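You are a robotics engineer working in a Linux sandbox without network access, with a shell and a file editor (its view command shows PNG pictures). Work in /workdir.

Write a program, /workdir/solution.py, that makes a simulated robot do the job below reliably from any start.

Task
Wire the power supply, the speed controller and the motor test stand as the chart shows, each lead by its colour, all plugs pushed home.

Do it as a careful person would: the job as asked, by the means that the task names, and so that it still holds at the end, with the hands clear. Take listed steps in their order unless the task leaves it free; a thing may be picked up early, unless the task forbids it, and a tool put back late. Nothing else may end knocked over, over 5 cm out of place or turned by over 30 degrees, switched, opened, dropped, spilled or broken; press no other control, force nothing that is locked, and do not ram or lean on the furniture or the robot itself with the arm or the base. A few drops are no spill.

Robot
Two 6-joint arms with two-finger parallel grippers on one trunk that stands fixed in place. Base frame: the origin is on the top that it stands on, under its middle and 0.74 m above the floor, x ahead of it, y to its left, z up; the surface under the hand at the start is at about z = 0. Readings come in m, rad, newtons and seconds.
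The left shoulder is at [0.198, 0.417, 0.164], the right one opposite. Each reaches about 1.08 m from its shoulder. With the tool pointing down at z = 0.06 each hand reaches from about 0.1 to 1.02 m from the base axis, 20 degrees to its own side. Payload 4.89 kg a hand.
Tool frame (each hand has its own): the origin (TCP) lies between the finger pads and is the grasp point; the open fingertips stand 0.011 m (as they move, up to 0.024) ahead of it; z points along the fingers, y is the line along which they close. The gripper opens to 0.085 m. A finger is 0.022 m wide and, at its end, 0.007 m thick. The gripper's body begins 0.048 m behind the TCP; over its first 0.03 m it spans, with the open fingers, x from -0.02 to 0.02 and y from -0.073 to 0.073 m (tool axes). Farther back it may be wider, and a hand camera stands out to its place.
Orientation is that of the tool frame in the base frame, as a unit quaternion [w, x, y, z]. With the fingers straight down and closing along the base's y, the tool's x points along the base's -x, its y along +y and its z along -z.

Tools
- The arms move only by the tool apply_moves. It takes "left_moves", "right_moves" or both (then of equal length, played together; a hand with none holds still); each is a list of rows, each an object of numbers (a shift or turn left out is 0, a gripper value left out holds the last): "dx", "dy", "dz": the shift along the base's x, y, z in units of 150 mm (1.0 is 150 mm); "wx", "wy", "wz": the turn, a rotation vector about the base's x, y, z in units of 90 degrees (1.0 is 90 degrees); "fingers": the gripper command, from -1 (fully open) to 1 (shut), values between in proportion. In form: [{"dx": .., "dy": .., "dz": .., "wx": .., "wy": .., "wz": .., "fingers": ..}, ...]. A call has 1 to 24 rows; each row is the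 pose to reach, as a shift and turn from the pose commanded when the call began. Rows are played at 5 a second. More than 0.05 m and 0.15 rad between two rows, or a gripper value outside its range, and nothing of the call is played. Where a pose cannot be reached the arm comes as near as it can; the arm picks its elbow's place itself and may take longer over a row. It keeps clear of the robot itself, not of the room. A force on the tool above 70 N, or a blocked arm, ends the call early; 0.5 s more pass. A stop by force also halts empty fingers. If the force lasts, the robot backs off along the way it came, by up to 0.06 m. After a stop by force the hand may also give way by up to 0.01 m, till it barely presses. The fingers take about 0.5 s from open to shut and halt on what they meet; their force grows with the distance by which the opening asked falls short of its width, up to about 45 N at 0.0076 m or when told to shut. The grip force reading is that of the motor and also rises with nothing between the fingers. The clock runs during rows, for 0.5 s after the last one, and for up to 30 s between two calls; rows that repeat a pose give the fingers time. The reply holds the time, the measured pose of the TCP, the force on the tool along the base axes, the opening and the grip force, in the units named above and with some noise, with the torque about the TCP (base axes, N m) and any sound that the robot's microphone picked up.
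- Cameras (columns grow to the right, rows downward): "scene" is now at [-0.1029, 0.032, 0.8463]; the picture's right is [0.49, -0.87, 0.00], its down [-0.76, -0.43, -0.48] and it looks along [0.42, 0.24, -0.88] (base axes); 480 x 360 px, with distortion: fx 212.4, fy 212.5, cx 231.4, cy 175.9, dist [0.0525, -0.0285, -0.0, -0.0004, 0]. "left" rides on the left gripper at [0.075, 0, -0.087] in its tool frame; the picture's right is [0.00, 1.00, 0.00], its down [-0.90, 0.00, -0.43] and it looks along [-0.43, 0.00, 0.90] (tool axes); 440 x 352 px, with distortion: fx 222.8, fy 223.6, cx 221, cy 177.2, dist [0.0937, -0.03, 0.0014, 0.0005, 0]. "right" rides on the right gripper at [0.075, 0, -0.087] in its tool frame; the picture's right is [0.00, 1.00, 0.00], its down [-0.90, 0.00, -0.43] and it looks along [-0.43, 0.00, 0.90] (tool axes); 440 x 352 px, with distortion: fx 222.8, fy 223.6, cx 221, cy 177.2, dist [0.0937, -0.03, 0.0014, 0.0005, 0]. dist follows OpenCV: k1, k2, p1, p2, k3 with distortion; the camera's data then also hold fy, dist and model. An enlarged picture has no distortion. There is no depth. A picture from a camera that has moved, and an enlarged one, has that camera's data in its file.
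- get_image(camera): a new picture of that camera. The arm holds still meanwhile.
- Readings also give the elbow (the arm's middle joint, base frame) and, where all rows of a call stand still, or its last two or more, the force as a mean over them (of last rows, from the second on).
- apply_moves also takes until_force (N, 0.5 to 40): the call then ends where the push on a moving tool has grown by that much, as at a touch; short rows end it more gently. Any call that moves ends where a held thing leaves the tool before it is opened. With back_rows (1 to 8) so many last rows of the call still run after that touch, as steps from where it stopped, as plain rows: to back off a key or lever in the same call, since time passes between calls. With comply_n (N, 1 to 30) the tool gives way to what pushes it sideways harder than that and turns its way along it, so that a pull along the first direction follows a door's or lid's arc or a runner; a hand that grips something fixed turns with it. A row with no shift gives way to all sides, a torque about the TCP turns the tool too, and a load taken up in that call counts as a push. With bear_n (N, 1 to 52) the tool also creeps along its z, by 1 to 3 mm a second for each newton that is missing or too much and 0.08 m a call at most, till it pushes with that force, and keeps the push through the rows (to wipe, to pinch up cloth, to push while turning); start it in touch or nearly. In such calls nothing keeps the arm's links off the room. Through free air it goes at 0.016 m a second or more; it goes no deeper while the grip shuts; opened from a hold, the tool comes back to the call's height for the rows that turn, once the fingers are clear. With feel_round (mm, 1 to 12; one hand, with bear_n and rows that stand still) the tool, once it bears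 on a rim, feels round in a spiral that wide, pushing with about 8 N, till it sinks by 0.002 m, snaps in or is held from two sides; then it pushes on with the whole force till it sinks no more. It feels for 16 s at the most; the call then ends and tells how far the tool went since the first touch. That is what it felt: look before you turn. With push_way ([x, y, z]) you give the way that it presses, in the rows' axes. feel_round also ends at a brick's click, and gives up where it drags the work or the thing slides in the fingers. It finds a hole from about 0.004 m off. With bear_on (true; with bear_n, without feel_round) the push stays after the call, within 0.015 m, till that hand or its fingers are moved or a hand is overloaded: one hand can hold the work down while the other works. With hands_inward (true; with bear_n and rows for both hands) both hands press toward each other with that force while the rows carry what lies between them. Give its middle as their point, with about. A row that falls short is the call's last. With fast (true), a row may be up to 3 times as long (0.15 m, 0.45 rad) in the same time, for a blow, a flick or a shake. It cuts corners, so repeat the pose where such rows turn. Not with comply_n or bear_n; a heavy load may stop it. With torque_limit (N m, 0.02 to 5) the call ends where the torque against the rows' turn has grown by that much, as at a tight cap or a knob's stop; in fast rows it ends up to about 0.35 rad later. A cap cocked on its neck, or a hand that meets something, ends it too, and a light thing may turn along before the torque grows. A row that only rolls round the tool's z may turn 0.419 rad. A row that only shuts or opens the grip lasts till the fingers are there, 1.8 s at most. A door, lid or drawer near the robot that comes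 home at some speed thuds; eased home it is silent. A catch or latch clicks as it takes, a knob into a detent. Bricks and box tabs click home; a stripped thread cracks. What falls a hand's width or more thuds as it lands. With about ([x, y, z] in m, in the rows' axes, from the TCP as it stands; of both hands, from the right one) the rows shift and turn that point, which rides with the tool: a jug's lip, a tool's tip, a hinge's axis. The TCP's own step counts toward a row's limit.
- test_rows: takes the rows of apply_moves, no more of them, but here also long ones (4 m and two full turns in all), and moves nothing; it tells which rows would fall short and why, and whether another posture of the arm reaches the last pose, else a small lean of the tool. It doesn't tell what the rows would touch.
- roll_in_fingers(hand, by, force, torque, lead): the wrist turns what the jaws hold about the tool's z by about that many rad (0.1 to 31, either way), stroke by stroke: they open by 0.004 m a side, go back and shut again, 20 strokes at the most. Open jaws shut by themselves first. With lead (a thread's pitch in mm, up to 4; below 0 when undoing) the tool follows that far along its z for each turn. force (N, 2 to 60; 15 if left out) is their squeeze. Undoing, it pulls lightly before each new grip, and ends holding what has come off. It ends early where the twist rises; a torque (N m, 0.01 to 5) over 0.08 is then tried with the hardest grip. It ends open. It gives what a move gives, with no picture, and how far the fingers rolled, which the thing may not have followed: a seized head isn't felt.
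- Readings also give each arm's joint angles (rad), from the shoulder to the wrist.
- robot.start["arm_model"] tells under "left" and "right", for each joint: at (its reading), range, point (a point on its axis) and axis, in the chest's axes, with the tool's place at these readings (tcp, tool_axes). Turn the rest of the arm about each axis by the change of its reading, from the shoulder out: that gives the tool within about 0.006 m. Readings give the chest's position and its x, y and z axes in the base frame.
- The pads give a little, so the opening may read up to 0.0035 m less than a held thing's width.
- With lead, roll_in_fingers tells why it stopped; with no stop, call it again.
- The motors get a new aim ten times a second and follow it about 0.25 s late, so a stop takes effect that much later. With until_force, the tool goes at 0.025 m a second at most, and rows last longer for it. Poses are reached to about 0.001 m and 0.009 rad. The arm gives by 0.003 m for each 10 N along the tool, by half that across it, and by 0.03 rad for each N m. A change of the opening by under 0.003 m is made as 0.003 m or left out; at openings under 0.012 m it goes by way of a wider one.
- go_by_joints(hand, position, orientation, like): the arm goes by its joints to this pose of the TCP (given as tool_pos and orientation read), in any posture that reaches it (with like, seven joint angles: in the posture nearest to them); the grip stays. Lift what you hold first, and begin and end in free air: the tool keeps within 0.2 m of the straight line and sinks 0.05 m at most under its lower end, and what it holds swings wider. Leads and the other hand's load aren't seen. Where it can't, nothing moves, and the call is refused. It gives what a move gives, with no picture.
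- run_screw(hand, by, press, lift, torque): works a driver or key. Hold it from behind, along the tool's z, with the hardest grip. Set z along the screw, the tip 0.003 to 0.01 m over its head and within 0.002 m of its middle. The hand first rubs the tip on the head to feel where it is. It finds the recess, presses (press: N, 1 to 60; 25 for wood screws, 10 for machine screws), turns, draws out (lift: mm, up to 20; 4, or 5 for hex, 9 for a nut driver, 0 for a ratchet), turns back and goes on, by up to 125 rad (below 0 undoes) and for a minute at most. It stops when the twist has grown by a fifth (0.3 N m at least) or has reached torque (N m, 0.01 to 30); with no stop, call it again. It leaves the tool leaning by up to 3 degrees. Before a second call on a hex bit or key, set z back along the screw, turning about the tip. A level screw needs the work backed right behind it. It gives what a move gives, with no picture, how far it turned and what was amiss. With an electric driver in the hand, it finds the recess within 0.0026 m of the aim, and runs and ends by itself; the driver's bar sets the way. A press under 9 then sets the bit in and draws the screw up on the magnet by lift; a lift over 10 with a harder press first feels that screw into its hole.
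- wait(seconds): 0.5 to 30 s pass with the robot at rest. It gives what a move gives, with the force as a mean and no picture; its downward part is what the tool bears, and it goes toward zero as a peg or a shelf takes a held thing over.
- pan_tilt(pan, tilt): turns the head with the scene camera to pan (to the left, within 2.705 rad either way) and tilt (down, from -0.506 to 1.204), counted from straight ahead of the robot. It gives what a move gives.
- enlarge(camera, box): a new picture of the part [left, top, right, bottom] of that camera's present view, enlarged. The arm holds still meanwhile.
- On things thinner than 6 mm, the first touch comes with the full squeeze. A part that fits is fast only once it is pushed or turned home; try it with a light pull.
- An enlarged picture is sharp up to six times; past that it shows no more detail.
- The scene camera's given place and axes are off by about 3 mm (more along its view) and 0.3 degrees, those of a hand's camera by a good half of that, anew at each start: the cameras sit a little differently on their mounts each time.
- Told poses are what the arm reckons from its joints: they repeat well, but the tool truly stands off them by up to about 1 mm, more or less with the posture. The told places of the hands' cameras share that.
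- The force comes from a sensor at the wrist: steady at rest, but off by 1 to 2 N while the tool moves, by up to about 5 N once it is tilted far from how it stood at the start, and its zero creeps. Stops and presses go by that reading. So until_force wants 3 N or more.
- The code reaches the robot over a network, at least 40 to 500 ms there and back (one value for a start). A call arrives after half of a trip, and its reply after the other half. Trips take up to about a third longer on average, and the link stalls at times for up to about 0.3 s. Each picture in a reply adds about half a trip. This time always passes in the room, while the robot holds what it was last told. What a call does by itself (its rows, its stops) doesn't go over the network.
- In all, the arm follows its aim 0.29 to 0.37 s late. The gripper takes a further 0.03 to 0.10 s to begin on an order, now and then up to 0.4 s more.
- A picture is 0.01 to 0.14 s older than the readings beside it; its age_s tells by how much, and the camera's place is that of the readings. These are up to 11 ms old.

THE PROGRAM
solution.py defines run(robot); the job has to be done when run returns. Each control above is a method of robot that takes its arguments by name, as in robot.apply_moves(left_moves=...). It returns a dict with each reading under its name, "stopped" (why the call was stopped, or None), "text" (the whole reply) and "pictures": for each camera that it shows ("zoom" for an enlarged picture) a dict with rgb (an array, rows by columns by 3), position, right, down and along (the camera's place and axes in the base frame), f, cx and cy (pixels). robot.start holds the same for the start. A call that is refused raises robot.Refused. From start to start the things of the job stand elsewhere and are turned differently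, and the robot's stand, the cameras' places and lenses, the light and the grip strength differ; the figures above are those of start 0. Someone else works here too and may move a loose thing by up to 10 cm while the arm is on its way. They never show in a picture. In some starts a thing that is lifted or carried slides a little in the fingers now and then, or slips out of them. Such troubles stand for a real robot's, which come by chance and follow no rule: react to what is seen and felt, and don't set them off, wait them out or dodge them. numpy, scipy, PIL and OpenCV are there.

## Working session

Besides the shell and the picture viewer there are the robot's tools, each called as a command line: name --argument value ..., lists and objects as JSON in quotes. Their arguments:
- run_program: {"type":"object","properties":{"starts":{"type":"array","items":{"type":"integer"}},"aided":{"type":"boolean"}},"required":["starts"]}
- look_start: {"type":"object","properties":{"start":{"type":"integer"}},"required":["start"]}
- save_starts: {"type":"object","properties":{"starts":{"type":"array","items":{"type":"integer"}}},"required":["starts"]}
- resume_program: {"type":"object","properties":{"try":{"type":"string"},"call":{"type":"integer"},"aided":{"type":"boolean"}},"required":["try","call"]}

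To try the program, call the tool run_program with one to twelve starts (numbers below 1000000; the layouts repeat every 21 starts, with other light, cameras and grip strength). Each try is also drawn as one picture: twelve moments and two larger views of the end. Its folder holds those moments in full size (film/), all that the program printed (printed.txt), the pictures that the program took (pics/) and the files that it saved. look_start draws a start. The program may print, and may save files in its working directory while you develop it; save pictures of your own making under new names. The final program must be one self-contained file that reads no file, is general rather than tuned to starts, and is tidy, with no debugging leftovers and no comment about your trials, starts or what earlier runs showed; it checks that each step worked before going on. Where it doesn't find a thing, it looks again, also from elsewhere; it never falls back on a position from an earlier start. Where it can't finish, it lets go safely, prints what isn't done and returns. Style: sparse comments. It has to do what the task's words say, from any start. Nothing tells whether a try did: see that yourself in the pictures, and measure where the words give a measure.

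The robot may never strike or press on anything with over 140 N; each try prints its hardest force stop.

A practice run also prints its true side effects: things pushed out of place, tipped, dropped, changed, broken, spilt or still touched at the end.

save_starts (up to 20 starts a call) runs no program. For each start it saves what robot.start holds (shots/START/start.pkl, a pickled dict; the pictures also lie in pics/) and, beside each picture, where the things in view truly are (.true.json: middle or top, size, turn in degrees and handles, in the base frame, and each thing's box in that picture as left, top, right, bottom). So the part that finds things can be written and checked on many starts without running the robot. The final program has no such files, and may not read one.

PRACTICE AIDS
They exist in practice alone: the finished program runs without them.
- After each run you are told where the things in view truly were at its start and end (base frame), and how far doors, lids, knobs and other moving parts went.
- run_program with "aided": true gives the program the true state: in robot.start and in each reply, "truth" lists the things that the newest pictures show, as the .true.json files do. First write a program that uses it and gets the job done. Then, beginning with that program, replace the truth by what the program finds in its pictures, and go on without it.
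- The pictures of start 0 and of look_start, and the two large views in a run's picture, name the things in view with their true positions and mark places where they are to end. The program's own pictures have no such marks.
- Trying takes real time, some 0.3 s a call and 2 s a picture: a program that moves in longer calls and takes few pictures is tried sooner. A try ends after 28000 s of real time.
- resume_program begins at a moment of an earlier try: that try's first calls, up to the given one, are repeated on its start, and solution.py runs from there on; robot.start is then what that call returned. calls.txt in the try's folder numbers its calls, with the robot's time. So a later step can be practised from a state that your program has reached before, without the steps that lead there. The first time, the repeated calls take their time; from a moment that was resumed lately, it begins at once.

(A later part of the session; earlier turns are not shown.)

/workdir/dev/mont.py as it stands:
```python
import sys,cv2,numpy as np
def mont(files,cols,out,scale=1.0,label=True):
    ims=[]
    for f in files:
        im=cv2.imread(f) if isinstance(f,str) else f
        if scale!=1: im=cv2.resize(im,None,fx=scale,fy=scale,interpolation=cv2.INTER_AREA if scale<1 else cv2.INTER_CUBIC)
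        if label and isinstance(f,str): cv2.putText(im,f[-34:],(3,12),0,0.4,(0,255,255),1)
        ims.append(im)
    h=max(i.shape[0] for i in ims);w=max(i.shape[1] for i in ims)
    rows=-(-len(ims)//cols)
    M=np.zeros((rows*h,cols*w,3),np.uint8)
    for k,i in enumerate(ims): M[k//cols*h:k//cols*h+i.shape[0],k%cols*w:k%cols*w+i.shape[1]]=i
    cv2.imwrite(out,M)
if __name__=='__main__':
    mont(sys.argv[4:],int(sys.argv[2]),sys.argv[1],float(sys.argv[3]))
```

run_program --starts '[0,7,10,12]' --aided true

```text
start 0: the program ran to its end; ended at 630 s after 262 calls; force stops 0; side effects: none; picture: runs/020_start0/film.png
truly, at the start (base frame, m): red test lead middle [0.369, 0.22, 0.005]; red banana plug middle [0.25, 0.292, 0.009], turned 25.0 degrees; red banana plug middle [0.386, 0.062, 0.006], turned -14.0 degrees; black test lead middle [0.33, 0.615, 0.003]; black banana plug middle [0.334, 0.789, 0.006], turned 0.0 degrees; yellow test lead middle [0.299, 0.137, 0.003]; yellow banana plug middle [0.299, 0.311, 0.006], turned 1.0 degrees; yellow banana plug middle [0.299, -0.037, 0.006], turned 179.0 degrees; blue test lead middle [0.375, 0.374, 0.003]; blue banana plug middle [0.375, 0.548, 0.006], turned -1.0 degrees; blue banana plug middle [0.405, 0.208, 0.006], turned -153.0 degrees; white test lead middle [0.401, 0.516, 0.003]; white banana plug middle [0.387, 0.689, 0.006], turned 7.0 degrees; white banana plug middle [0.415, 0.342, 0.006], turned 153.0 degrees; retract box middle [0.255, 1.005, 0.016], turned -90.0 degrees; receiver box middle [0.205, 1.12, 0.012], turned -90.0 degrees
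truly, at the end (base frame, m): yellow test lead middle [0.3, 0.136, 0.003]; yellow banana plug middle [0.302, 0.31, 0.006], turned 0.0 degrees; yellow banana plug middle [0.299, -0.038, 0.006], turned 178.0 degrees; blue test lead middle [0.227, 0.327, 0.102]; blue banana plug middle [0.224, 0.211, 0.054], turned -125.0 degrees; blue banana plug middle [0.225, 0.385, 0.046], turned -23.0 degrees; white test lead middle [0.4, 0.515, 0.003]; white banana plug middle [0.415, 0.341, 0.006], turned 5.0 degrees; wiring chart middle [0.567, 0.489, 0.133], turned -91.0 degrees
Trying again: no room to take the blue plug
Trying again: no room to take the blue plug
Trying again: no room to take the blue plug
Trying again: no room to take the blue plug
Trying again: the arm was held up: it fell short
Not done: the white lead is not plugged in at both ends.
Not done: the yellow lead is not plugged in at both ends.

start 7: the program ran to its end; ended at 647 s after 298 calls; force stops 0; side effects: none; picture: runs/020_start7/film.png
truly, at the start (base frame, m): red test lead middle [0.373, -0.017, 0.003]; red banana plug middle [0.37, 0.157, 0.006], turned 2.0 degrees; red banana plug middle [0.376, -0.191, 0.006], turned 4.0 degrees; black test lead middle [0.308, 0.459, 0.003]; black banana plug middle [0.321, 0.627, 0.006], turned 9.0 degrees; black banana plug middle [0.303, 0.292, 0.006], turned -174.0 degrees; yellow test lead middle [0.321, -0.067, 0.003]; yellow banana plug middle [0.305, 0.107, 0.006], turned 6.0 degrees; yellow banana plug middle [0.338, -0.24, 0.006], turned -179.0 degrees; blue test lead middle [0.404, 0.203, 0.003]; blue banana plug middle [0.392, 0.376, 0.006], turned 6.0 degrees; blue banana plug middle [0.417, 0.029, 0.006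], turned 6.0 degrees; white test lead middle [0.313, 0.389, 0.004]; white banana plug middle [0.329, 0.216, 0.006], turned -174.0 degrees; wiring chart middle [0.551, 0.311, 0.133], turned -85.0 degrees
truly, at the end (base frame, m): red test lead middle [0.188, 0.443, 0.093]; red banana plug middle [0.225, 0.34, 0.047], turned 61.0 degrees; red banana plug middle [0.225, 0.53, 0.07], turned 0.0 degrees; black test lead middle [0.179, 0.389, 0.098]; black banana plug middle [0.225, 0.48, 0.07], turned 175.0 degrees; black banana plug middle [0.225, 0.295, 0.046], turned -19.0 degrees; yellow test lead middle [0.217, 0.092, 0.092]; yellow banana plug middle [0.225, -0.035, 0.046], turned -176.0 degrees; yellow banana plug middle [0.225, 0.23, 0.046], turned 133.0 degrees; blue test lead middle [0.183, 0.082, 0.084]; blue banana plug middle [0.225, 0.185, 0.046], turned -104.0 degrees; blue banana plug middle [0.225, 0.01, 0.046], turned 0.0 degrees; white test lead middle [0.21, 0.038, 0.103]; white banana plug middle [0.225, -0.08, 0.047], turned -106.0 degrees; white banana plug middle [0.225, 0.14, 0.046], turned -11.0 degrees; wiring chart middle [0.551, 0.311, 0.133], turned -85.0 degrees
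Trying again: no room to take the white plug
Trying again: no room to take the white plug
Trying again: no room to take the white plug
Trying again: no room to take the white plug

start 10: the program ran to its end; ended at 509 s after 225 calls; force stops 0; side effects: none; picture: runs/020_start10/film.png
truly, at the start (base frame, m): red test lead middle [0.449, 0.034, 0.003]; red banana plug middle [0.429, 0.206, 0.006], turned 8.0 degrees; red banana plug middle [0.469, -0.139, 0.006], turned 10.0 degrees; black test lead middle [0.4, 0.467, 0.003]; black banana plug middle [0.467, 0.624, 0.006], turned -13.0 degrees; black banana plug middle [0.326, 0.313, 0.006], turned 8.0 degrees; yellow test lead middle [0.32, 0.056, 0.003]; yellow banana plug middle [0.316, 0.23, 0.006], turned 2.0 degrees; yellow banana plug middle [0.323, -0.118, 0.006], turned 177.0 degrees; blue test lead middle [0.434, 0.276, 0.003]; blue banana plug middle [0.444, 0.45, 0.006], turned -1.0 degrees; blue banana plug middle [0.424, 0.103, 0.006], turned 4.0 degrees; white test lead middle [0.34, 0.487, 0.005]; white banana plug middle [0.348, 0.658, 0.006], turned 170.0 degrees; white banana plug middle [0.363, 0.314, 0.006], turned 9.0 degrees; wiring chart middle [0.595, 0.314, 0.133], turned -82.0 degrees
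truly, at the end (base frame, m): red test lead middle [0.257, 0.515, 0.102]; red banana plug middle [0.225, 0.58, 0.07], turned 147.0 degrees; red banana plug middle [0.225, 0.39, 0.046], turned -1.0 degrees; black test lead middle [0.182, 0.438, 0.096]; black banana plug middle [0.225, 0.345, 0.046], turned 144.0 degrees; yellow test lead middle [0.216, 0.142, 0.092]; yellow banana plug middle [0.225, 0.015, 0.046], turned 177.0 degrees; yellow banana plug middle [0.225, 0.28, 0.046], turned 115.0 degrees; blue test lead middle [0.183, 0.133, 0.08]; blue banana plug middle [0.225, 0.235, 0.046], turned -89.0 degrees; blue banana plug middle [0.225, 0.06, 0.046], turned 3.0 degrees; white test lead middle [0.215, 0.094, 0.082]; white banana plug middle [0.225, -0.03, 0.046], turned -140.0 degrees; white banana plug middle [0.225, 0.19, 0.048], turned -172.0 degrees; wiring chart middle [0.595, 0.314, 0.133], turned -82.0 degrees

start 12: the program ran to its end; ended at 618 s after 243 calls; force stops 0; side effects: none; picture: runs/020_start12/film.png
truly, at the start (base frame, m): red test lead middle [0.491, -0.002, 0.003]; red banana plug middle [0.464, 0.17, 0.006], turned 10.0 degrees; red banana plug middle [0.518, -0.174, 0.006], turned 12.0 degrees; black test lead middle [0.307, 0.366, 0.003]; black banana plug middle [0.318, 0.193, 0.006], turned 6.0 degrees; yellow test lead middle [0.366, -0.123, 0.003]; yellow banana plug middle [0.326, 0.046, 0.006], turned 14.0 degrees; yellow banana plug middle [0.405, -0.293, 0.006], turned -171.0 degrees; blue test lead middle [0.401, 0.231, 0.003]; blue banana plug middle [0.4, 0.405, 0.006], turned 2.0 degrees; blue banana plug middle [0.402, 0.057, 0.006], turned 2.0 degrees; white test lead middle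 [0.377, 0.367, 0.003]; white banana plug middle [0.361, 0.194, 0.006], turned -3.0 degrees; wiring chart middle [0.598, 0.161, 0.133], turned -87.0 degrees
truly, at the end (base frame, m): red test lead middle [0.259, 0.331, 0.064]; red banana plug middle [0.225, 0.43, 0.07], turned 179.0 degrees; red banana plug middle [0.225, 0.24, 0.046], turned 8.0 degrees; black test lead middle [0.234, 0.274, 0.095]; black banana plug middle [0.225, 0.38, 0.07], turned 95.0 degrees; black banana plug middle [0.225, 0.195, 0.046], turned 7.0 degrees; yellow test lead middle [0.215, -0.005, 0.1]; yellow banana plug middle [0.225, 0.13, 0.048], turned -137.0 degrees; yellow banana plug middle [0.225, -0.135, 0.046], turned -10.0 degrees; blue test lead middle [0.189, -0.022, 0.076]; blue banana plug middle [0.225, 0.085, 0.046], turned -61.0 degrees; blue banana plug middle [0.225, -0.09, 0.047], turned 0.0 degrees; white test lead middle [0.212, -0.064, 0.094]; white banana plug middle [0.225, 0.04, 0.046], turned -172.0 degrees; white banana plug middle [0.225, -0.18, 0.046], turned 105.0 degrees; wiring chart middle [0.598, 0.161, 0.133], turned -87.0 degrees
Trying again: the arm was held up: it fell short
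```

```bash
cd /workdir; for k in 10 12; do echo == $k; grep -v "^STATE" runs/020_start$k/log.txt | grep "CHOSE\|LANDING\|held\|tip \|shoved\|SETBACK\|close \[\|DRAW\|heard" | cut -c1-170; done; python3 dev/mont.py dev/m1.png 3 1.1 $(for k in 7 10 12; do ls runs/020_start$k/pics/*_zoom.png | tail -3; done)
```

```text
== 10
CHOSE red (0.0, array([ 0.4691, -0.1502]), 0)
      close [ 0.4707 -0.1513  0.006 ] 276.0 1.79 off [ 0.0016 -0.001 ] [0.07]
LANDING 0.54 controller + [0.3741 0.1894 0.006 ] -53.10845578931874
      held [-0.6 -0.5  0.   0. ] 0.87 ring [-0.   0.5  0.3] 0.71
      tip [ 0.6  0.6 -4.9] depth 0.0
 34 push<seat mv6 7s t68.1 p[0.244  0.39   0.0638] 360/-46 j6 2.93 F[ 0.1  1.1 21.9] T[-0.09  0.5   0.11] w0.0120 g35  heard: snap
      tip [  0.4   0.6 -15.9] True
      close [0.4006 0.2214 0.006 ] 340.0 1.77 off [0.0264 0.032 ] [0.66]
      close [0.4019 0.2231 0.006 ] 337.0 1.74 off [0.0013 0.0018] [0.74]
      held [-1.6 -0.3  9.1  0.4] 0.86 ring [ 0.   0.8 -0.9] 0.71
      tip [ 0.8  0.  -2.2] depth 0.0
      tip [ 0.8  0.2 -6.7] depth 0.0
 55 push<seat mv6 8s t123.5 p[0.2409 0.58   0.089 ] 359/-39 j6 2.44 F[-1.9 -2.  21.2] T[-0.15  0.14  0.11] w0.0120 g36  heard: snap
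      tip [  0.5   0.1 -15.8] True
CHOSE black (0.1, array([0.323 , 0.3039]), 0)
      close [0.3226 0.3022 0.006 ] 252.0 1.75 off [-0.0004 -0.0018] [0.12]
LANDING 0.42 supply - [0.3941 0.3462 0.006 ] -47.13471039156642
      held [ 2.9 -0.3 18.2  1.9] 0.81 ring [-0.   0.8 -1.1] 0.71
      tip [-0.5  0.4 -2.9] depth 0.0
      held [1.2 0.1 6.6 1.1] 0.82 ring [-0.   0.3 -0.9] 0.71
      tip [ 1.  -0.3 -0.4] depth -4.8
      tip [ 1.2 -0.5 -2.8] depth -4.8
 82 enter<seat mv3 29s t190.2 p[0.2416 0.5305 0.0959] 360/-41 j6 2.58 F[ 2.2  1.2 -3.3] T[-0.06  0.04  0.05] w0.0115 g36 stopped in row 3 (left hand): it sank and bears a
 83 push<seat mv6 11s t192.2 p[0.2428 0.5307 0.0884] 361/-41 j6 2.59 F[ 1.4 -0.1 11.8] T[-0.1   0.19  0.1 ] w0.0115 g36  heard: snap
      tip [  5.3   0.4 -16.3] True
      close [0.4193 0.3686 0.006 ] 344.0 1.73 off [0.0252 0.0224] [1.1]
      held [-0.6 -0.2  2.5  1.1] 0.82 ring [0.2 0.9 0.3] 0.71
      tip [ 0.8 -0.1 -4.5] depth 0.0
 99 push<seat mv6 10s t226.1 p[0.2438 0.3418 0.0634] 350/-45 j6 2.96 F[-2.6  1.3 16.5] T[-0.03  0.29  0.12] w0.0120 g36  heard: snap
      tip [  0.1  -0.1 -16.6] True
CHOSE blue (0.06, array([0.4222, 0.0937]), 0)
      close [0.4233 0.0913 0.006 ] 266.0 1.77 off [ 0.0011 -0.0024] [0.9]
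LANDING 0.02 U [0.3941 0.2427 0.006 ] 47.17800352124092
      held [-0.8 -0.6  2.  -0.4] 0.88 ring [0.  0.7 0. ] 0.71
      tip [ 0.1  0.  -5.3] depth 0.0
123 push<seat mv6 6s t284.8 p[0.2446 0.0596 0.0614] -0/-46 j6 -2.76 F[-0.4  3.9 14.5] T[-0.04  0.32  0.04] w0.0120 g23  heard: snap
      tip [  0.4   0.3 -17.9] True
      close [0.3684 0.2426 0.006 ] 33.0 1.78 off [-0.0258 -0.0001] [0.68]
      held [-0.9 -0.4 11.1  0. ] 0.89 ring [-0.1  0.8 -0.1] 0.71
      tip [ 0.6  0.2 -4.7] depth 0.0
138 push<seat mv6 7s t316.9 p[0.2395 0.2374 0.0663] 10/-36 j6 -2.94 F[-1.1  2.2 21.3] T[-0.09  0.26  0.04] w0.0115 g22  heard: snap
      tip [  0.4   0.2 -15.4] True
CHOSE white (0.0, array([0.3664, 0.2943]), 0)
      close [0.3669 0.2938 0.006 ] 265.0 1.75 off [ 0.0004 -0.0006] [0.1]
LANDING 0.2 C [0.3941 0.3727 0.006 ] 47.17800352124092
      held [ 0.2 -0.3 -6.6 -0.4] 0.82 ring [ 0.   0.7 -0.1] 0.71
      tip [-0.9  0.2 -4.3] depth 0.0
162 push<seat mv6 8s t375.8 p[0.2444 0.19   0.0637] -0/-50 j6 -2.99 F[-2.1  1.  14.8] T[-0.05  0.34  0.08] w0.0115 g36  heard: snap
      tip [ -0.8   0.4 -15. ] True
      close [0.3584 0.3328 0.006 ] 45.0 1.46 off [-0.0357 -0.0399] [0.35, 0.44]
      close [0.3576 0.332  0.006 ] 45.0 1.7 off [-0.0008 -0.0007] [0.34, 0.43]
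      held [-1.  -0.3 10.6  0. ] 0.83 ring [-0.1  0.1  0.1] 0.71
      tip [ 0.7  0.2 -3.7] depth 0.0
179 push<seat mv6 8s t410.7 p[ 0.2376 -0.0231  0.0659] 30/-37 j6 -2.12 F[-3.   2.6 17.8] T[-0.12  0.22  0.  ] w0.0120 g23  heard: snap
      tip [  0.1   0.1 -16. ] True
CHOSE yellow (0.3, array([0.3155, 0.2389]), 17)
      close [0.3148 0.2406 0.006 ] 92.0 1.79 off [-0.0006  0.0017] [0.28, 0.35]
LANDING 0.0 V [0.3941 0.1977 0.006 ] 47.17800352124092
      held [ 1.3 -0.4 -1.   0.8] 0.87 ring [-0.   0.8 -0.3] 0.71
      tip [ 0.7  0.  -6. ] depth 0.0
201 push<seat mv6 9s t462.7 p[0.2443 0.0146 0.0649] 0/-46 j6 -2.69 F[-1.   3.7 20.4] T[ 0.02  0.43 -0.01] w0.0120 g36  heard: snap
      tip [  0.9  -0.3 -16.2] True
      close [0.3711 0.226  0.006 ] 51.0 1.79 off [-0.0231  0.0283] [0.1]
      held [-0.3 -0.4 -0.5 -0.4] 0.88 ring [0.  0.  0.1] 0.71
      tip [-0.1  0.1 -4.5] depth 0.0
216 push<seat mv6 9s t492.5 p[0.2417 0.2893 0.0641] 30/-46 j6 -2.97 F[-0.9  3.4 19.5] T[-0.2   0.43 -0.03] w0.0120 g35  heard: snap
      tip [  0.4   0.8 -15.8] True
== 12
CHOSE red (0.07, array([ 0.5175, -0.1848]), 0)
      close [ 0.5192 -0.1865  0.006 ] 278.0 1.8 off [ 0.0016 -0.0017] [0.21, 0.21]
LANDING 0.46 controller + [0.374  0.0394 0.006 ] -53.24944545847813
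      held [-1.9  0.   1.  -0.4] 0.88 ring [ 0.  -0.3  0.9] 0.71
      tip [-0.   0.4 -4.6] depth 0.0
 38 push<seat mv6 6s t89.2 p[0.2449 0.2429 0.0621] 10/-46 j6 -3.00 F[-0.5  4.1 24.6] T[-0.26  0.35  0.14] w0.0120 g33  heard: snap
      tip [  0.3   0.2 -17.1] True
      close [0.3911 0.0317 0.006 ] 320.0 1.71 off [ 0.0171 -0.0077] [0.39, 0.56]
      held [-0.5  0.   4.6  0. ] 0.82 ring [ 0.1 -0.5 -0.3] 0.71
      tip [ 0.6  0.4 -3.7] depth 0.0
 59 push<seat mv6 9s t155.2 p[0.2431 0.4331 0.0885] 370/-43 j6 2.89 F[-4.2 -0.8 28. ] T[-0.24  0.29  0.15] w0.0120 g32  heard: snap
      tip [ -0.5   0.1 -16.4] True
CHOSE blue (0.04, array([0.4012, 0.0474]), 0)
      close [0.4024 0.0455 0.006 ] 270.0 1.78 off [ 0.0012 -0.0019] [1.12]
LANDING 0.04 U [0.3642 0.1162 0.006 ] 55.82485915310996
      held [-0.4 -0.4  1.  -0.4] 0.89 ring [0.  0.3 0.7] 0.69
      tip [ 0.7 -0.2 -3.5] depth 0.0
 86 push<seat mv6 17s t230.6 p[ 0.2448 -0.0914  0.0624] -0/-46 j6 -2.58 F[-3.3  5.2 36.6] T[0.03 0.33 0.15] w0.0120 g28  heard: snap
      tip [  0.7  -0.2 -18. ] True
SETBACK the arm was held up: it fell short
CHOSE blue (0.06, array([0.3685, 0.077 ]), 0)
      close [0.3689 0.0746 0.006 ] 66.0 1.79 off [ 0.0004 -0.0024] [1.08]
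      held [ 0.3 -0.4 -0.5 -0.8] 0.89 ring [0. 0. 0.] 0.71
      tip [ 0.7 -0.3  0. ] depth 0.0
      tip [ 0.5  0.2 -2.5] depth 0.0
      tip [ 0.4  0.2 -5.3] depth 0.0
111 push<seat mv6 8s t287.7 p[0.2442 0.0841 0.0647] -0/-46 j6 -2.79 F[ 2.1  6.  20.2] T[-0.1  0.3  0.1] w0.0120 g33  heard: snap
      tip [  0.9   0.3 -15.6] True
CHOSE white (0.0, array([0.3943, 0.551 ]), 0)
      close [0.3955 0.5521 0.006 ] 85.0 1.74 off [0.0012 0.0011] [0.1]
LANDING 0.16 C [0.3944 0.2226 0.006 ] 47.03701385208153
      held [-0.3 -0.1  1.  -1.1] 0.78 ring [ 0.  -0.1 -0.2] 0.71
      tip [ 0.4  0.  -2.2] depth 0.0
      tip [ 0.5  0.  -5.5] depth 0.0
135 push<seat mv6 10s t348.6 p[0.2438 0.0391 0.0631] 0/-46 j6 -2.73 F[ 2.7  5.6 20.8] T[-0.13  0.29  0.11] w0.0115 g21  heard: snap
      tip [  0.9   0.2 -16.5] True
      close [0.3823 0.2382 0.006 ] 36.0 1.67 off [-0.0121  0.0156] [0.03]
      held [-0.9  0.   1.5  0. ] 0.79 ring [ 0.5 -0.8  0.3] 0.71
      tip [ 0.1  0.3 -3.5] depth 0.0
      tip [ 0.4  0.3 -6.2] depth 0.0
151 push<seat mv6 8s t384.7 p[ 0.2416 -0.1715  0.0643] 30/-46 j6 -1.97 F[ 0.3  8.6 19.2] T[-0.35  0.36  0.08] w0.0120 g33  heard: snap
      tip [  0.6   0.1 -15.2] True
CHOSE yellow (0.0, array([ 0.4055, -0.3022]), 0)
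      close [ 0.4068 -0.3048  0.006 ] 283.0 1.79 off [ 0.0013 -0.0026] [0.0]
LANDING 0.0 V [0.394  0.0473 0.006 ] 47.03701385208153
      held [-1.3 -0.3  2.5  0. ] 0.88 ring [-0.  -0.1  0.4] 0.71
      tip [ 0.8  0.4 -3.4] depth 0.0
      tip [ 0.8  0.3 -6. ] depth 0.0
174 push<seat mv6 9s t452.0 p[ 0.2443 -0.1357  0.0654] -0/-45 j6 -2.52 F[ 0.1  3.3 10.9] T[-0.21  0.06  0.18] w0.0120 g33  heard: snap
      tip [  1.    0.3 -14.1] True
      close [0.3772 0.057  0.006 ] 52.0 1.79 off [-0.0168  0.0097] [0.0]
      held [-0.9 -0.1  0.5 -0.4] 0.87 ring [-0.  -0.3  0.3] 0.71
      tip [ 0.6  0.  -2.4] depth 0.0
      tip [ 0.7 -0.2 -4.3] depth 0.0
191 push<seat mv6 12s t489.3 p[0.244  0.1288 0.0658] -0/-45 j6 -2.86 F[-0.3  5.3 17.8] T[-0.11  0.07  0.18] w0.0120 g33  heard: snap
      tip [  0.5  -0.2 -13.8] True
CHOSE black (0.38, array([0.3179, 0.1827]), 343)
      close [0.318  0.1816 0.006 ] 272.0 1.7 off [ 0.0001 -0.0011] [0.31, 0.36]
LANDING 0.22 controller - [ 0.3639 -0.0127  0.006 ] -56.063545361754244
      held [ 0.6 -0.2  2.   0.4] 0.89 ring [-0.  -0.1  0.3] 0.71
      tip [ 0.2  0.3 -2.3] depth 0.0
      tip [ 0.3  0.3 -5.5] depth 0.0
217 push<seat mv6 7s t556.1 p[0.2446 0.1945 0.0653] -0/-46 j6 -2.97 F[-2.8  6.3 25.2] T[-0.15  0.25  0.09] w0.0120 g33  heard: snap
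      tip [ -0.    0.2 -15.8] True
      close [ 0.3741 -0.0442  0.006 ] 325.0 1.63 off [ 0.0102 -0.0314] [0.64, 0.74, 0.74]
      held [-0.2 -0.2  4.6  0.4] 0.76 ring [ 0.1  0.2 -0.5] 0.71
      tip [ 0.4 -0.3 -0.6] depth 0.0
      tip [ 0.9 -0.  -3.7] depth 0.0
235 push<seat mv6 11s t602.1 p[0.2408 0.3711 0.0893] 330/-43 j6 2.73 F[-2.2  0.4 27.6] T[0.   0.07 0.06] w0.0120 g33  heard: snap
      tip [  0.    0.1 -15.8] True
```

View /workdir/dev/m1.png

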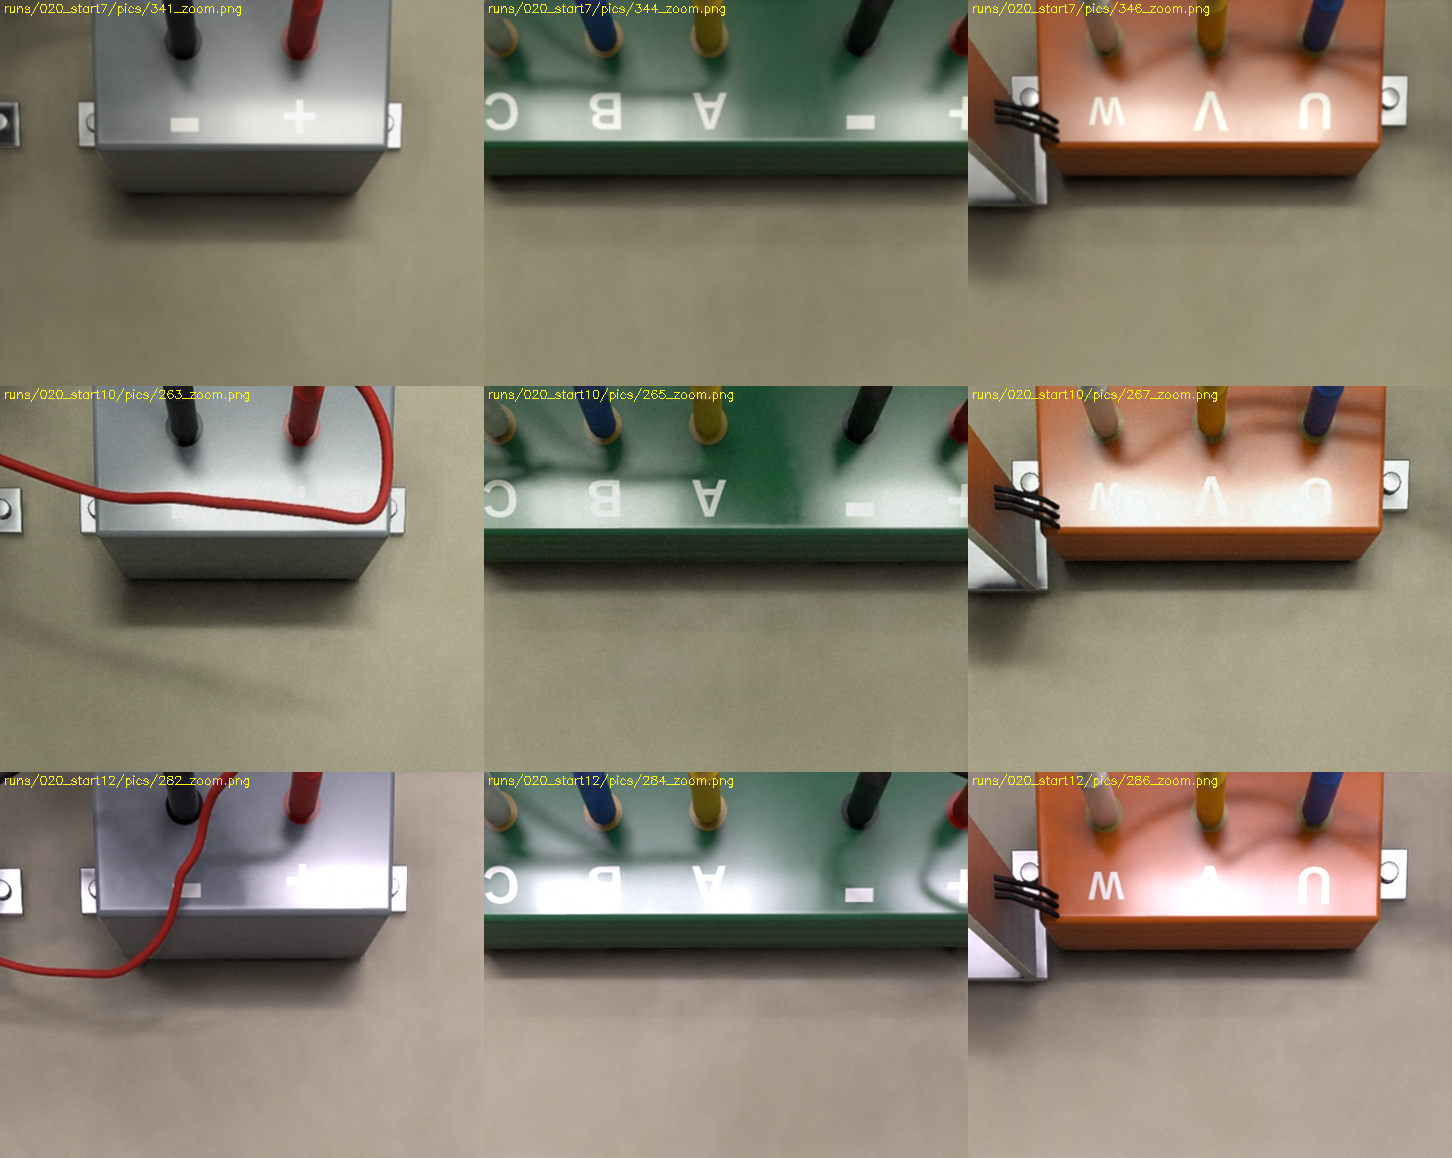

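```bash
cd /workdir; for k in 0 7; do echo == $k; grep -v "^STATE" runs/020_start$k/log.txt | grep "CHOSE\|LANDING\|held\|tip .*[eE]$\|shoved\|SETBACK\|close \[\|DRAW" | cut -c1-150; done; grep -B6 -A4 "SETBACK the arm" runs/020_start{0,12}/log.txt | grep -v STATE | cut -c12-260; grep -A4 "^191 \|^174 " runs/020_start12/log.txt | grep -v STATE| cut -c1-150
```

```text
== 0
CHOSE red (0.0, array([0.3858, 0.0509]), 0)
      close [0.3847 0.0529 0.006 ] 255.0 1.79 off [-0.0011  0.002 ] [0.04]
LANDING 0.58 supply + [0.356  0.5161 0.006 ] -58.620510634029934
      held [ 0.8 -0.5  1.5 -0.4] 0.88 ring [-0.   0.7  1.3] 0.71
      tip [ -0.2   0.5 -16.8] True
      close [0.3604 0.541  0.006 ] 292.0 1.8 off [0.0044 0.0249] [0.06]
      held [ 0.5 -0.3 12.7  0. ] 0.89 ring [0.  1.1 1.4] 0.71
      tip [ -0.3   0.4 -15.8] True
CHOSE black (0.1, array([0.3284, 0.4304]), 354)
      close [0.3273 0.4315 0.006 ] 268.0 1.75 off [-0.0011  0.0011] [0.15]
LANDING 0.09 supply - [0.3661 0.4725 0.006 ] -55.89696438905629
      held [ 0.6 -0.7 -0.5 -0.4] 0.83 ring [0.  0.9 1.4] 0.71
      tip [ -0.6   0.6 -19. ] True
      close [0.3723 0.4691 0.006 ] 312.0 1.78 off [ 0.0062 -0.0035] [0.04]
      held [-0.5 -0.5  0.   0. ] 0.89 ring [-0.   1.1  2. ] 0.71
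      tip [ -0.3   0.4 -16.4] True
CHOSE blue (0.0, array([0.4828, 0.2164]), 360)
      close [0.4798 0.2181 0.006 ] 45.0 1.79 off [-0.003   0.0016] [0.65]
LANDING 0.85 B [0.396  0.5676 0.006 ] 47.20359482477948
      held [0.7 0.1 0.  1.5] 0.87 ring [0.  1.2 2.3] 0.71
      held [0.5 0.1 0.  0.8] 0.87 ring [0.  1.1 2.3] 0.71
      tip [  1.4  -0.4 -15.6] True
      close [0.3532 0.5561 0.006 ] 28.0 1.74 off [-0.0428 -0.0115] []
SETBACK no room to take the blue plug
CHOSE blue None
LANDING 0.85 B [0.396  0.5676 0.006 ] 47.20359482477948
      held [ 0.3 -0.5  1.5 -0.8] 0.87 ring [0.  1.1 2.4] 0.71
      tip [  0.6   0.5 -16.3] True
      close [0.3496 0.5672 0.006 ] 32.0 1.72 off [-0.0464 -0.0003] []
SETBACK no room to take the blue plug
CHOSE blue None
LANDING 0.88 B [0.396  0.5676 0.006 ] 47.20359482477948
      held [ 0.  -0.2  1.   0.8] 0.87 ring [0.  0.9 2.3] 0.71
      tip [  0.4  -0.3 -16.3] True
      close [0.3696 0.5324 0.006 ] 36.0 1.8 off [-0.0264 -0.0352] []
SETBACK no room to take the blue plug
CHOSE blue None
LANDING 0.81 B [0.396  0.5676 0.006 ] 47.20359482477948
      held [ 0.2 -0.6  1.5 -0.8] 0.87 ring [-0.   1.2  2.1] 0.71
      tip [  0.4   0.1 -16.3] True
      close [0.3746 0.5332 0.006 ] 37.0 1.8 off [-0.0214 -0.0343] []
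SETBACK no room to take the blue plug
CHOSE blue None
LANDING 0.87 B [0.396  0.5676 0.006 ] 47.20359482477948
      held [-0.1 -0.7  1.5 -0.8] 0.86 ring [0.  1.1 2.1] 0.71
      tip [ -0.2   0.6 -16.3] True
      close [0.3705 0.5382 0.006 ] 40.0 1.8 off [-0.0255 -0.0294] [1.27]
      held [ 5.2  2.7 -0.5  7.6] 0.88 ring [0.  1.1 1.9] 0.71
      tip [ 6.  -2.8 -7.2] False
SETBACK the arm was held up: it fell short
== 7
CHOSE red (0.0, array([ 0.3763, -0.2028]), 0)
      close [ 0.3765 -0.2028  0.006 ] 272.0 1.79 off [ 0.0001 -0.0001] [0.06]
LANDING 0.39 supply + [0.3649 0.3218 0.006 ] -55.977847951176784
      held [-1.3  0.1  0.5  1.1] 0.87 ring [0.  0.7 0.9] 0.71
      tip [ -0.4   0.1 -16.4] True
      close [0.3555 0.3543 0.006 ] 292.0 1.79 off [-0.0094  0.0325] [0.4]
      held [-1.5 -0.2 14.2  0.4] 0.86 ring [0.1 0.5 1.7] 0.71
      tip [ -0.2   0.6 -15.7] True
CHOSE black (0.26, array([0.3211, 0.6345]), 11)
      close [0.3201 0.6366 0.006 ] 97.0 1.71 off [-0.001  0.002] [0.25, 0.36]
LANDING 0.36 supply - [0.3649 0.2718 0.006 ] -55.977847951176784
      held [ 1.6  0.  -0.5  1.5] 0.74 ring [0.  0.9 0.6] 0.71
      tip [  0.    0.3 -15.8] True
      close [0.3689 0.2803 0.006 ] 319.0 1.67 off [0.004  0.0085] [2.0]
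      held [ 2.4  0.  12.7  0. ] 0.82 ring [0.5 0.9 1.8] 0.71
      tip [ -0.3   0.1 -16.2] True
CHOSE blue (0.26, array([0.4184, 0.0158]), 0)
      close [0.418  0.0196 0.006 ] 274.0 1.79 off [-0.0004  0.0038] [1.25]
LANDING 0.03 U [0.3648 0.2162 0.006 ] 55.91055656368742
      held [-0.5 -0.6  0.5 -0.8] 0.83 ring [0.  0.5 1.8] 0.71
      tip [ -0.    0.5 -16.2] True
      close [0.3564 0.2004 0.006 ] 39.0 1.74 off [-0.0084 -0.0158] [0.82, 0.91, 1.01]
      close [0.3574 0.2003 0.006 ] 42.0 1.71 off [ 0.001  -0.0001] [0.81, 0.9, 0.97]
      held [-0.9 -0.3 11.1  0. ] 0.87 ring [0.  0.9 1.5] 0.71
      tip [ -0.3   0.4 -15.6] True
CHOSE white (0.17, array([0.4246, 0.0334]), 6)
      close [0.4244 0.0348 0.006 ] 267.0 1.74 off [-0.0002  0.0014] [0.19, 0.27]
LANDING 0.15 C [0.3749 0.339  0.006 ] 53.096456660411306
      held [ 0.4 -0.4  3.  -0.8] 0.81 ring [0.  0.9 2. ] 0.71
      tip [ -0.4   0.3 -15.8] True
      close [0.3547 0.3223 0.006 ] 22.0 1.73 off [-0.0202 -0.0167] []
SETBACK no room to take the white plug
CHOSE white None
LANDING 0.15 C [0.3749 0.339  0.006 ] 53.096456660411306
      held [ 0.5 -0.1  2.5 -0.4] 0.82 ring [-0.   0.8  1.8] 0.71
      tip [ -0.9  -0.1 -17.1] True
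      close [0.3511 0.3456 0.006 ] 30.0 1.68 off [-0.0239  0.0066] []
SETBACK no room to take the white plug
CHOSE white None
LANDING 0.15 C [0.3749 0.339  0.006 ] 53.096456660411306
      held [ 0.6 -0.4  3.  -0.8] 0.81 ring [0.  0.9 1.7] 0.71
      held [ 0.4 -0.3  1.5 -0.8] 0.82 ring [0.  0.7 1.7] 0.71
      tip [ -0.    0.3 -14.3] True
      close [0.3473 0.3553 0.006 ] 37.0 1.71 off [-0.0276  0.0163] []
SETBACK no room to take the white plug
CHOSE white None
LANDING 0.15 C [0.3749 0.339  0.006 ] 53.096456660411306
      held [ 0.4 -0.2  3.   0.4] 0.82 ring [0.  0.8 1.5] 0.71
      tip [ -0.8   0.2 -14.5] True
      close [0.3479 0.3548 0.006 ] 36.0 1.71 off [-0.027   0.0158] []
SETBACK no room to take the white plug
CHOSE white (1.09, array([0.3486, 0.3531]), 46)
      close [0.3481 0.3546 0.006 ] 37.0 1.73 off [-0.0004  0.0016] [1.13]
      held [4.6 1.8 1.  4.6] 0.81 ring [-0.4  0.7  1.5] 0.71
      tip [  1.8  -2.2 -15.9] True
CHOSE yellow (0.28, array([0.3033, 0.1137]), 349)
      close [0.3025 0.1129 0.006 ] 98.0 1.76 off [-0.0008 -0.0009] [0.3, 0.31, 0.34]
LANDING 0.0 V [0.3948 0.1473 0.006 ] 47.12271126265899
      held [ 1.3 -0.9  2.   0. ] 0.87 ring [0.  0.8 1.8] 0.71
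      tip [ -0.5   0.1 -16. ] True
      close [0.3895 0.1561 0.006 ] 42.0 1.79 off [-0.0053  0.0088] [0.2]
      held [ 1.5 -0.4  2.5  0.8] 0.86 ring [-0.2  1.1  1.3] 0.71
      tip [ -0.   -0.4 -15.7] True
art0/log.txt-250 push<seat mv6 5s t604.0 p[0.2465 0.2143 0.082 ] 0/-46 j6 -3.02 F[ 0.5  1.5 28.4] T[-0.21  0.03  0.42] w0.0120 g32  
art0/log.txt-251 push<seat mv6 8s t606.6 p[0.2514 0.2128 0.0798] 0/-46 j6 -3.02 F[13.3 -2.9 31. ] T[-0.25  0.11  0.53] w0.0000 g35  
art0/log.txt-252 push<seat mv6 6s t608.7 p[0.2515 0.2129 0.0796] 0/-46 j6 -3.02 F[11.3 -5.3 38.4] T[-0.26  0.34  0.61] w0.0000 g36  
art0/log.txt-      tip [ 6.  -2.8 -7.2] False
art0/log.txt-253 shove<seat mv2 6s t611.0 p[0.2518 0.2131 0.0797] 0/-46 j6 -3.02 F[-0.1  2.7  4.4] T[-0.15 -0.5   0.38] w0.0179 g0  
art0/log.txt-254 shove<seat mv13 8s t614.5 p[0.2336 0.2087 0.0801] -0/-19 j6 -2.86 F[0.1 0.7 1.8] T[-0.06 -0.1   0.08] w0.0179 g0  
art0/log.txt:SETBACK the arm was held up: it fell short
art0/log.txt-255 let_go<work mv5 6s t616.3 p[0.2333 0.2087 0.1098] -0/-19 j6 -2.88 F[0.1 0.7 1.7] T[-0.03 -0.07  0.06] w0.0239 g0  
art0/log.txt-256 look_from<inspect mv14 14s t620.0 p[0.3196 0.457  0.1563] 90/1 j6 -2.24 F[ 0.1 -0.4  1.1] T[0.07 0.03 0.02] w0.0851 g0  
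art0/log.txt-257 look_from<inspect mv14 9s t623.6 p[0.4073 0.7045 0.2032] 180/20 j6 -0.82 F[0.1 1.  2.1] T[-0.11 -0.1   0.11] w0.0851 g0  
art0/log.txt-258 inspect<work enlarge 1s 

art12/log.txt- 84 push<seat mv6 15s t226.3 p[ 0.2451 -0.0913  0.0636] -1/-46 j6 -2.58 F[-1.6  4.  28.8] T[-0.04  0.28  0.16] w0.0120 g28  
art12/log.txt- 85 push<seat mv6 19s t228.4 p[ 0.2448 -0.0913  0.0628] -0/-46 j6 -2.58 F[-2.6  4.9 33.2] T[-0.04  0.28  0.18] w0.0120 g28  
art12/log.txt- 86 push<seat mv6 17s t230.6 p[ 0.2448 -0.0914  0.0624] -0/-46 j6 -2.58 F[-3.3  5.2 36.6] T[0.03 0.33 0.15] w0.0120 g28  heard: snap
art12/log.txt-      tip [  0.7  -0.2 -18. ] True
art12/log.txt- 87 seat<first_end mv2 15s t233.0 p[ 0.2451 -0.0917  0.0638] -1/-46 j6 -2.57 F[0.1 0.3 5. ] T[-0.14 -0.16  0.14] w0.0237 g0  
art12/log.txt- 88 seat<first_end mv5 11s t234.9 p[ 0.2932 -0.0915  0.1017] -0/-45 j6 -2.62 F[-0.4  1.8  0.8] T[-0.22 -0.14  0.16] w0.0237 g0  
art12/log.txt:SETBACK the arm was held up: it fell short
art12/log.txt- 89 let_go<work mv5 5s t236.9 p[ 0.2938 -0.0919  0.1317] -0/-45 j6 -2.62 F[0.3 2.2 0.6] T[-0.27 -0.04  0.2 ] w0.0237 g0  
art12/log.txt- 90 look_from<survey mv15 7s t240.9 p[ 0.3515 -0.1373  0.2228] 94/-19 j6 -0.69 F[-0.5  1.2 -0.4] T[-0.18 -0.09  0.02] w0.0851 g0  
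art12/log.txt- 91 look_from<survey mv14 9s t244.6 p[ 0.4058 -0.1803  0.3069] 180/5 j6 0.83 F[-0.6  0.9  0.3] T[-0.15 -0.09  0.01] w0.0851 g0  
174 push<seat mv6 9s t452.0 p[ 0.2443 -0.1357  0.0654] -0/-45 j6 -2.52 F[ 0.1  3.3 10.9] T[-0.21  0.06  0.18] w0.0120 g33  heard: snap
      tip [  1.    0.3 -14.1] True
175 seat<first_end mv4 6s t453.8 p[ 0.2441 -0.136   0.0642] -0/-45 j6 -2.52 F[-0.4  4.4 16.9] T[-0.19  0.19  0.19] w0.0120 g32  
176 seat<first_end mv2 7s t456.4 p[ 0.2441 -0.136   0.0641] -0/-45 j6 -2.52 F[-0.5  2.3  0.8] T[-0.28 -0.15  0.25] w0.0237 g0  
177 seat<first_end mv5 3s t458.4 p[ 0.2934 -0.1364  0.1093] -0/-44 j6 -2.56 F[-0.2  1.8  1.1] T[-0.22 -0.14  0.15] w0.0237 g0  
--
191 push<seat mv6 12s t489.3 p[0.244  0.1288 0.0658] -0/-45 j6 -2.86 F[-0.3  5.3 17.8] T[-0.11  0.07  0.18] w0.0120 g33  heard: snap
      tip [  0.5  -0.2 -13.8] True
192 seat<second_end mv4 4s t491.0 p[0.244  0.1288 0.0658] -0/-45 j6 -2.86 F[-0.4  5.1 17.7] T[-0.08  0.09  0.15] w0.0120 g33  
193 seat<second_end mv2 5s t493.1 p[0.2441 0.1287 0.0657] -0/-45 j6 -2.86 F[-0.6  1.8  1.2] T[-0.21 -0.21  0.19] w0.0237 g0  
194 seat<second_end mv5 3s t495.0 p[0.2932 0.1284 0.1118] -0/-45 j6 -2.89 F[-0.1  2.1  0.6] T[-0.26 -0.09  0.2 ] w0.0237 g0  
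```

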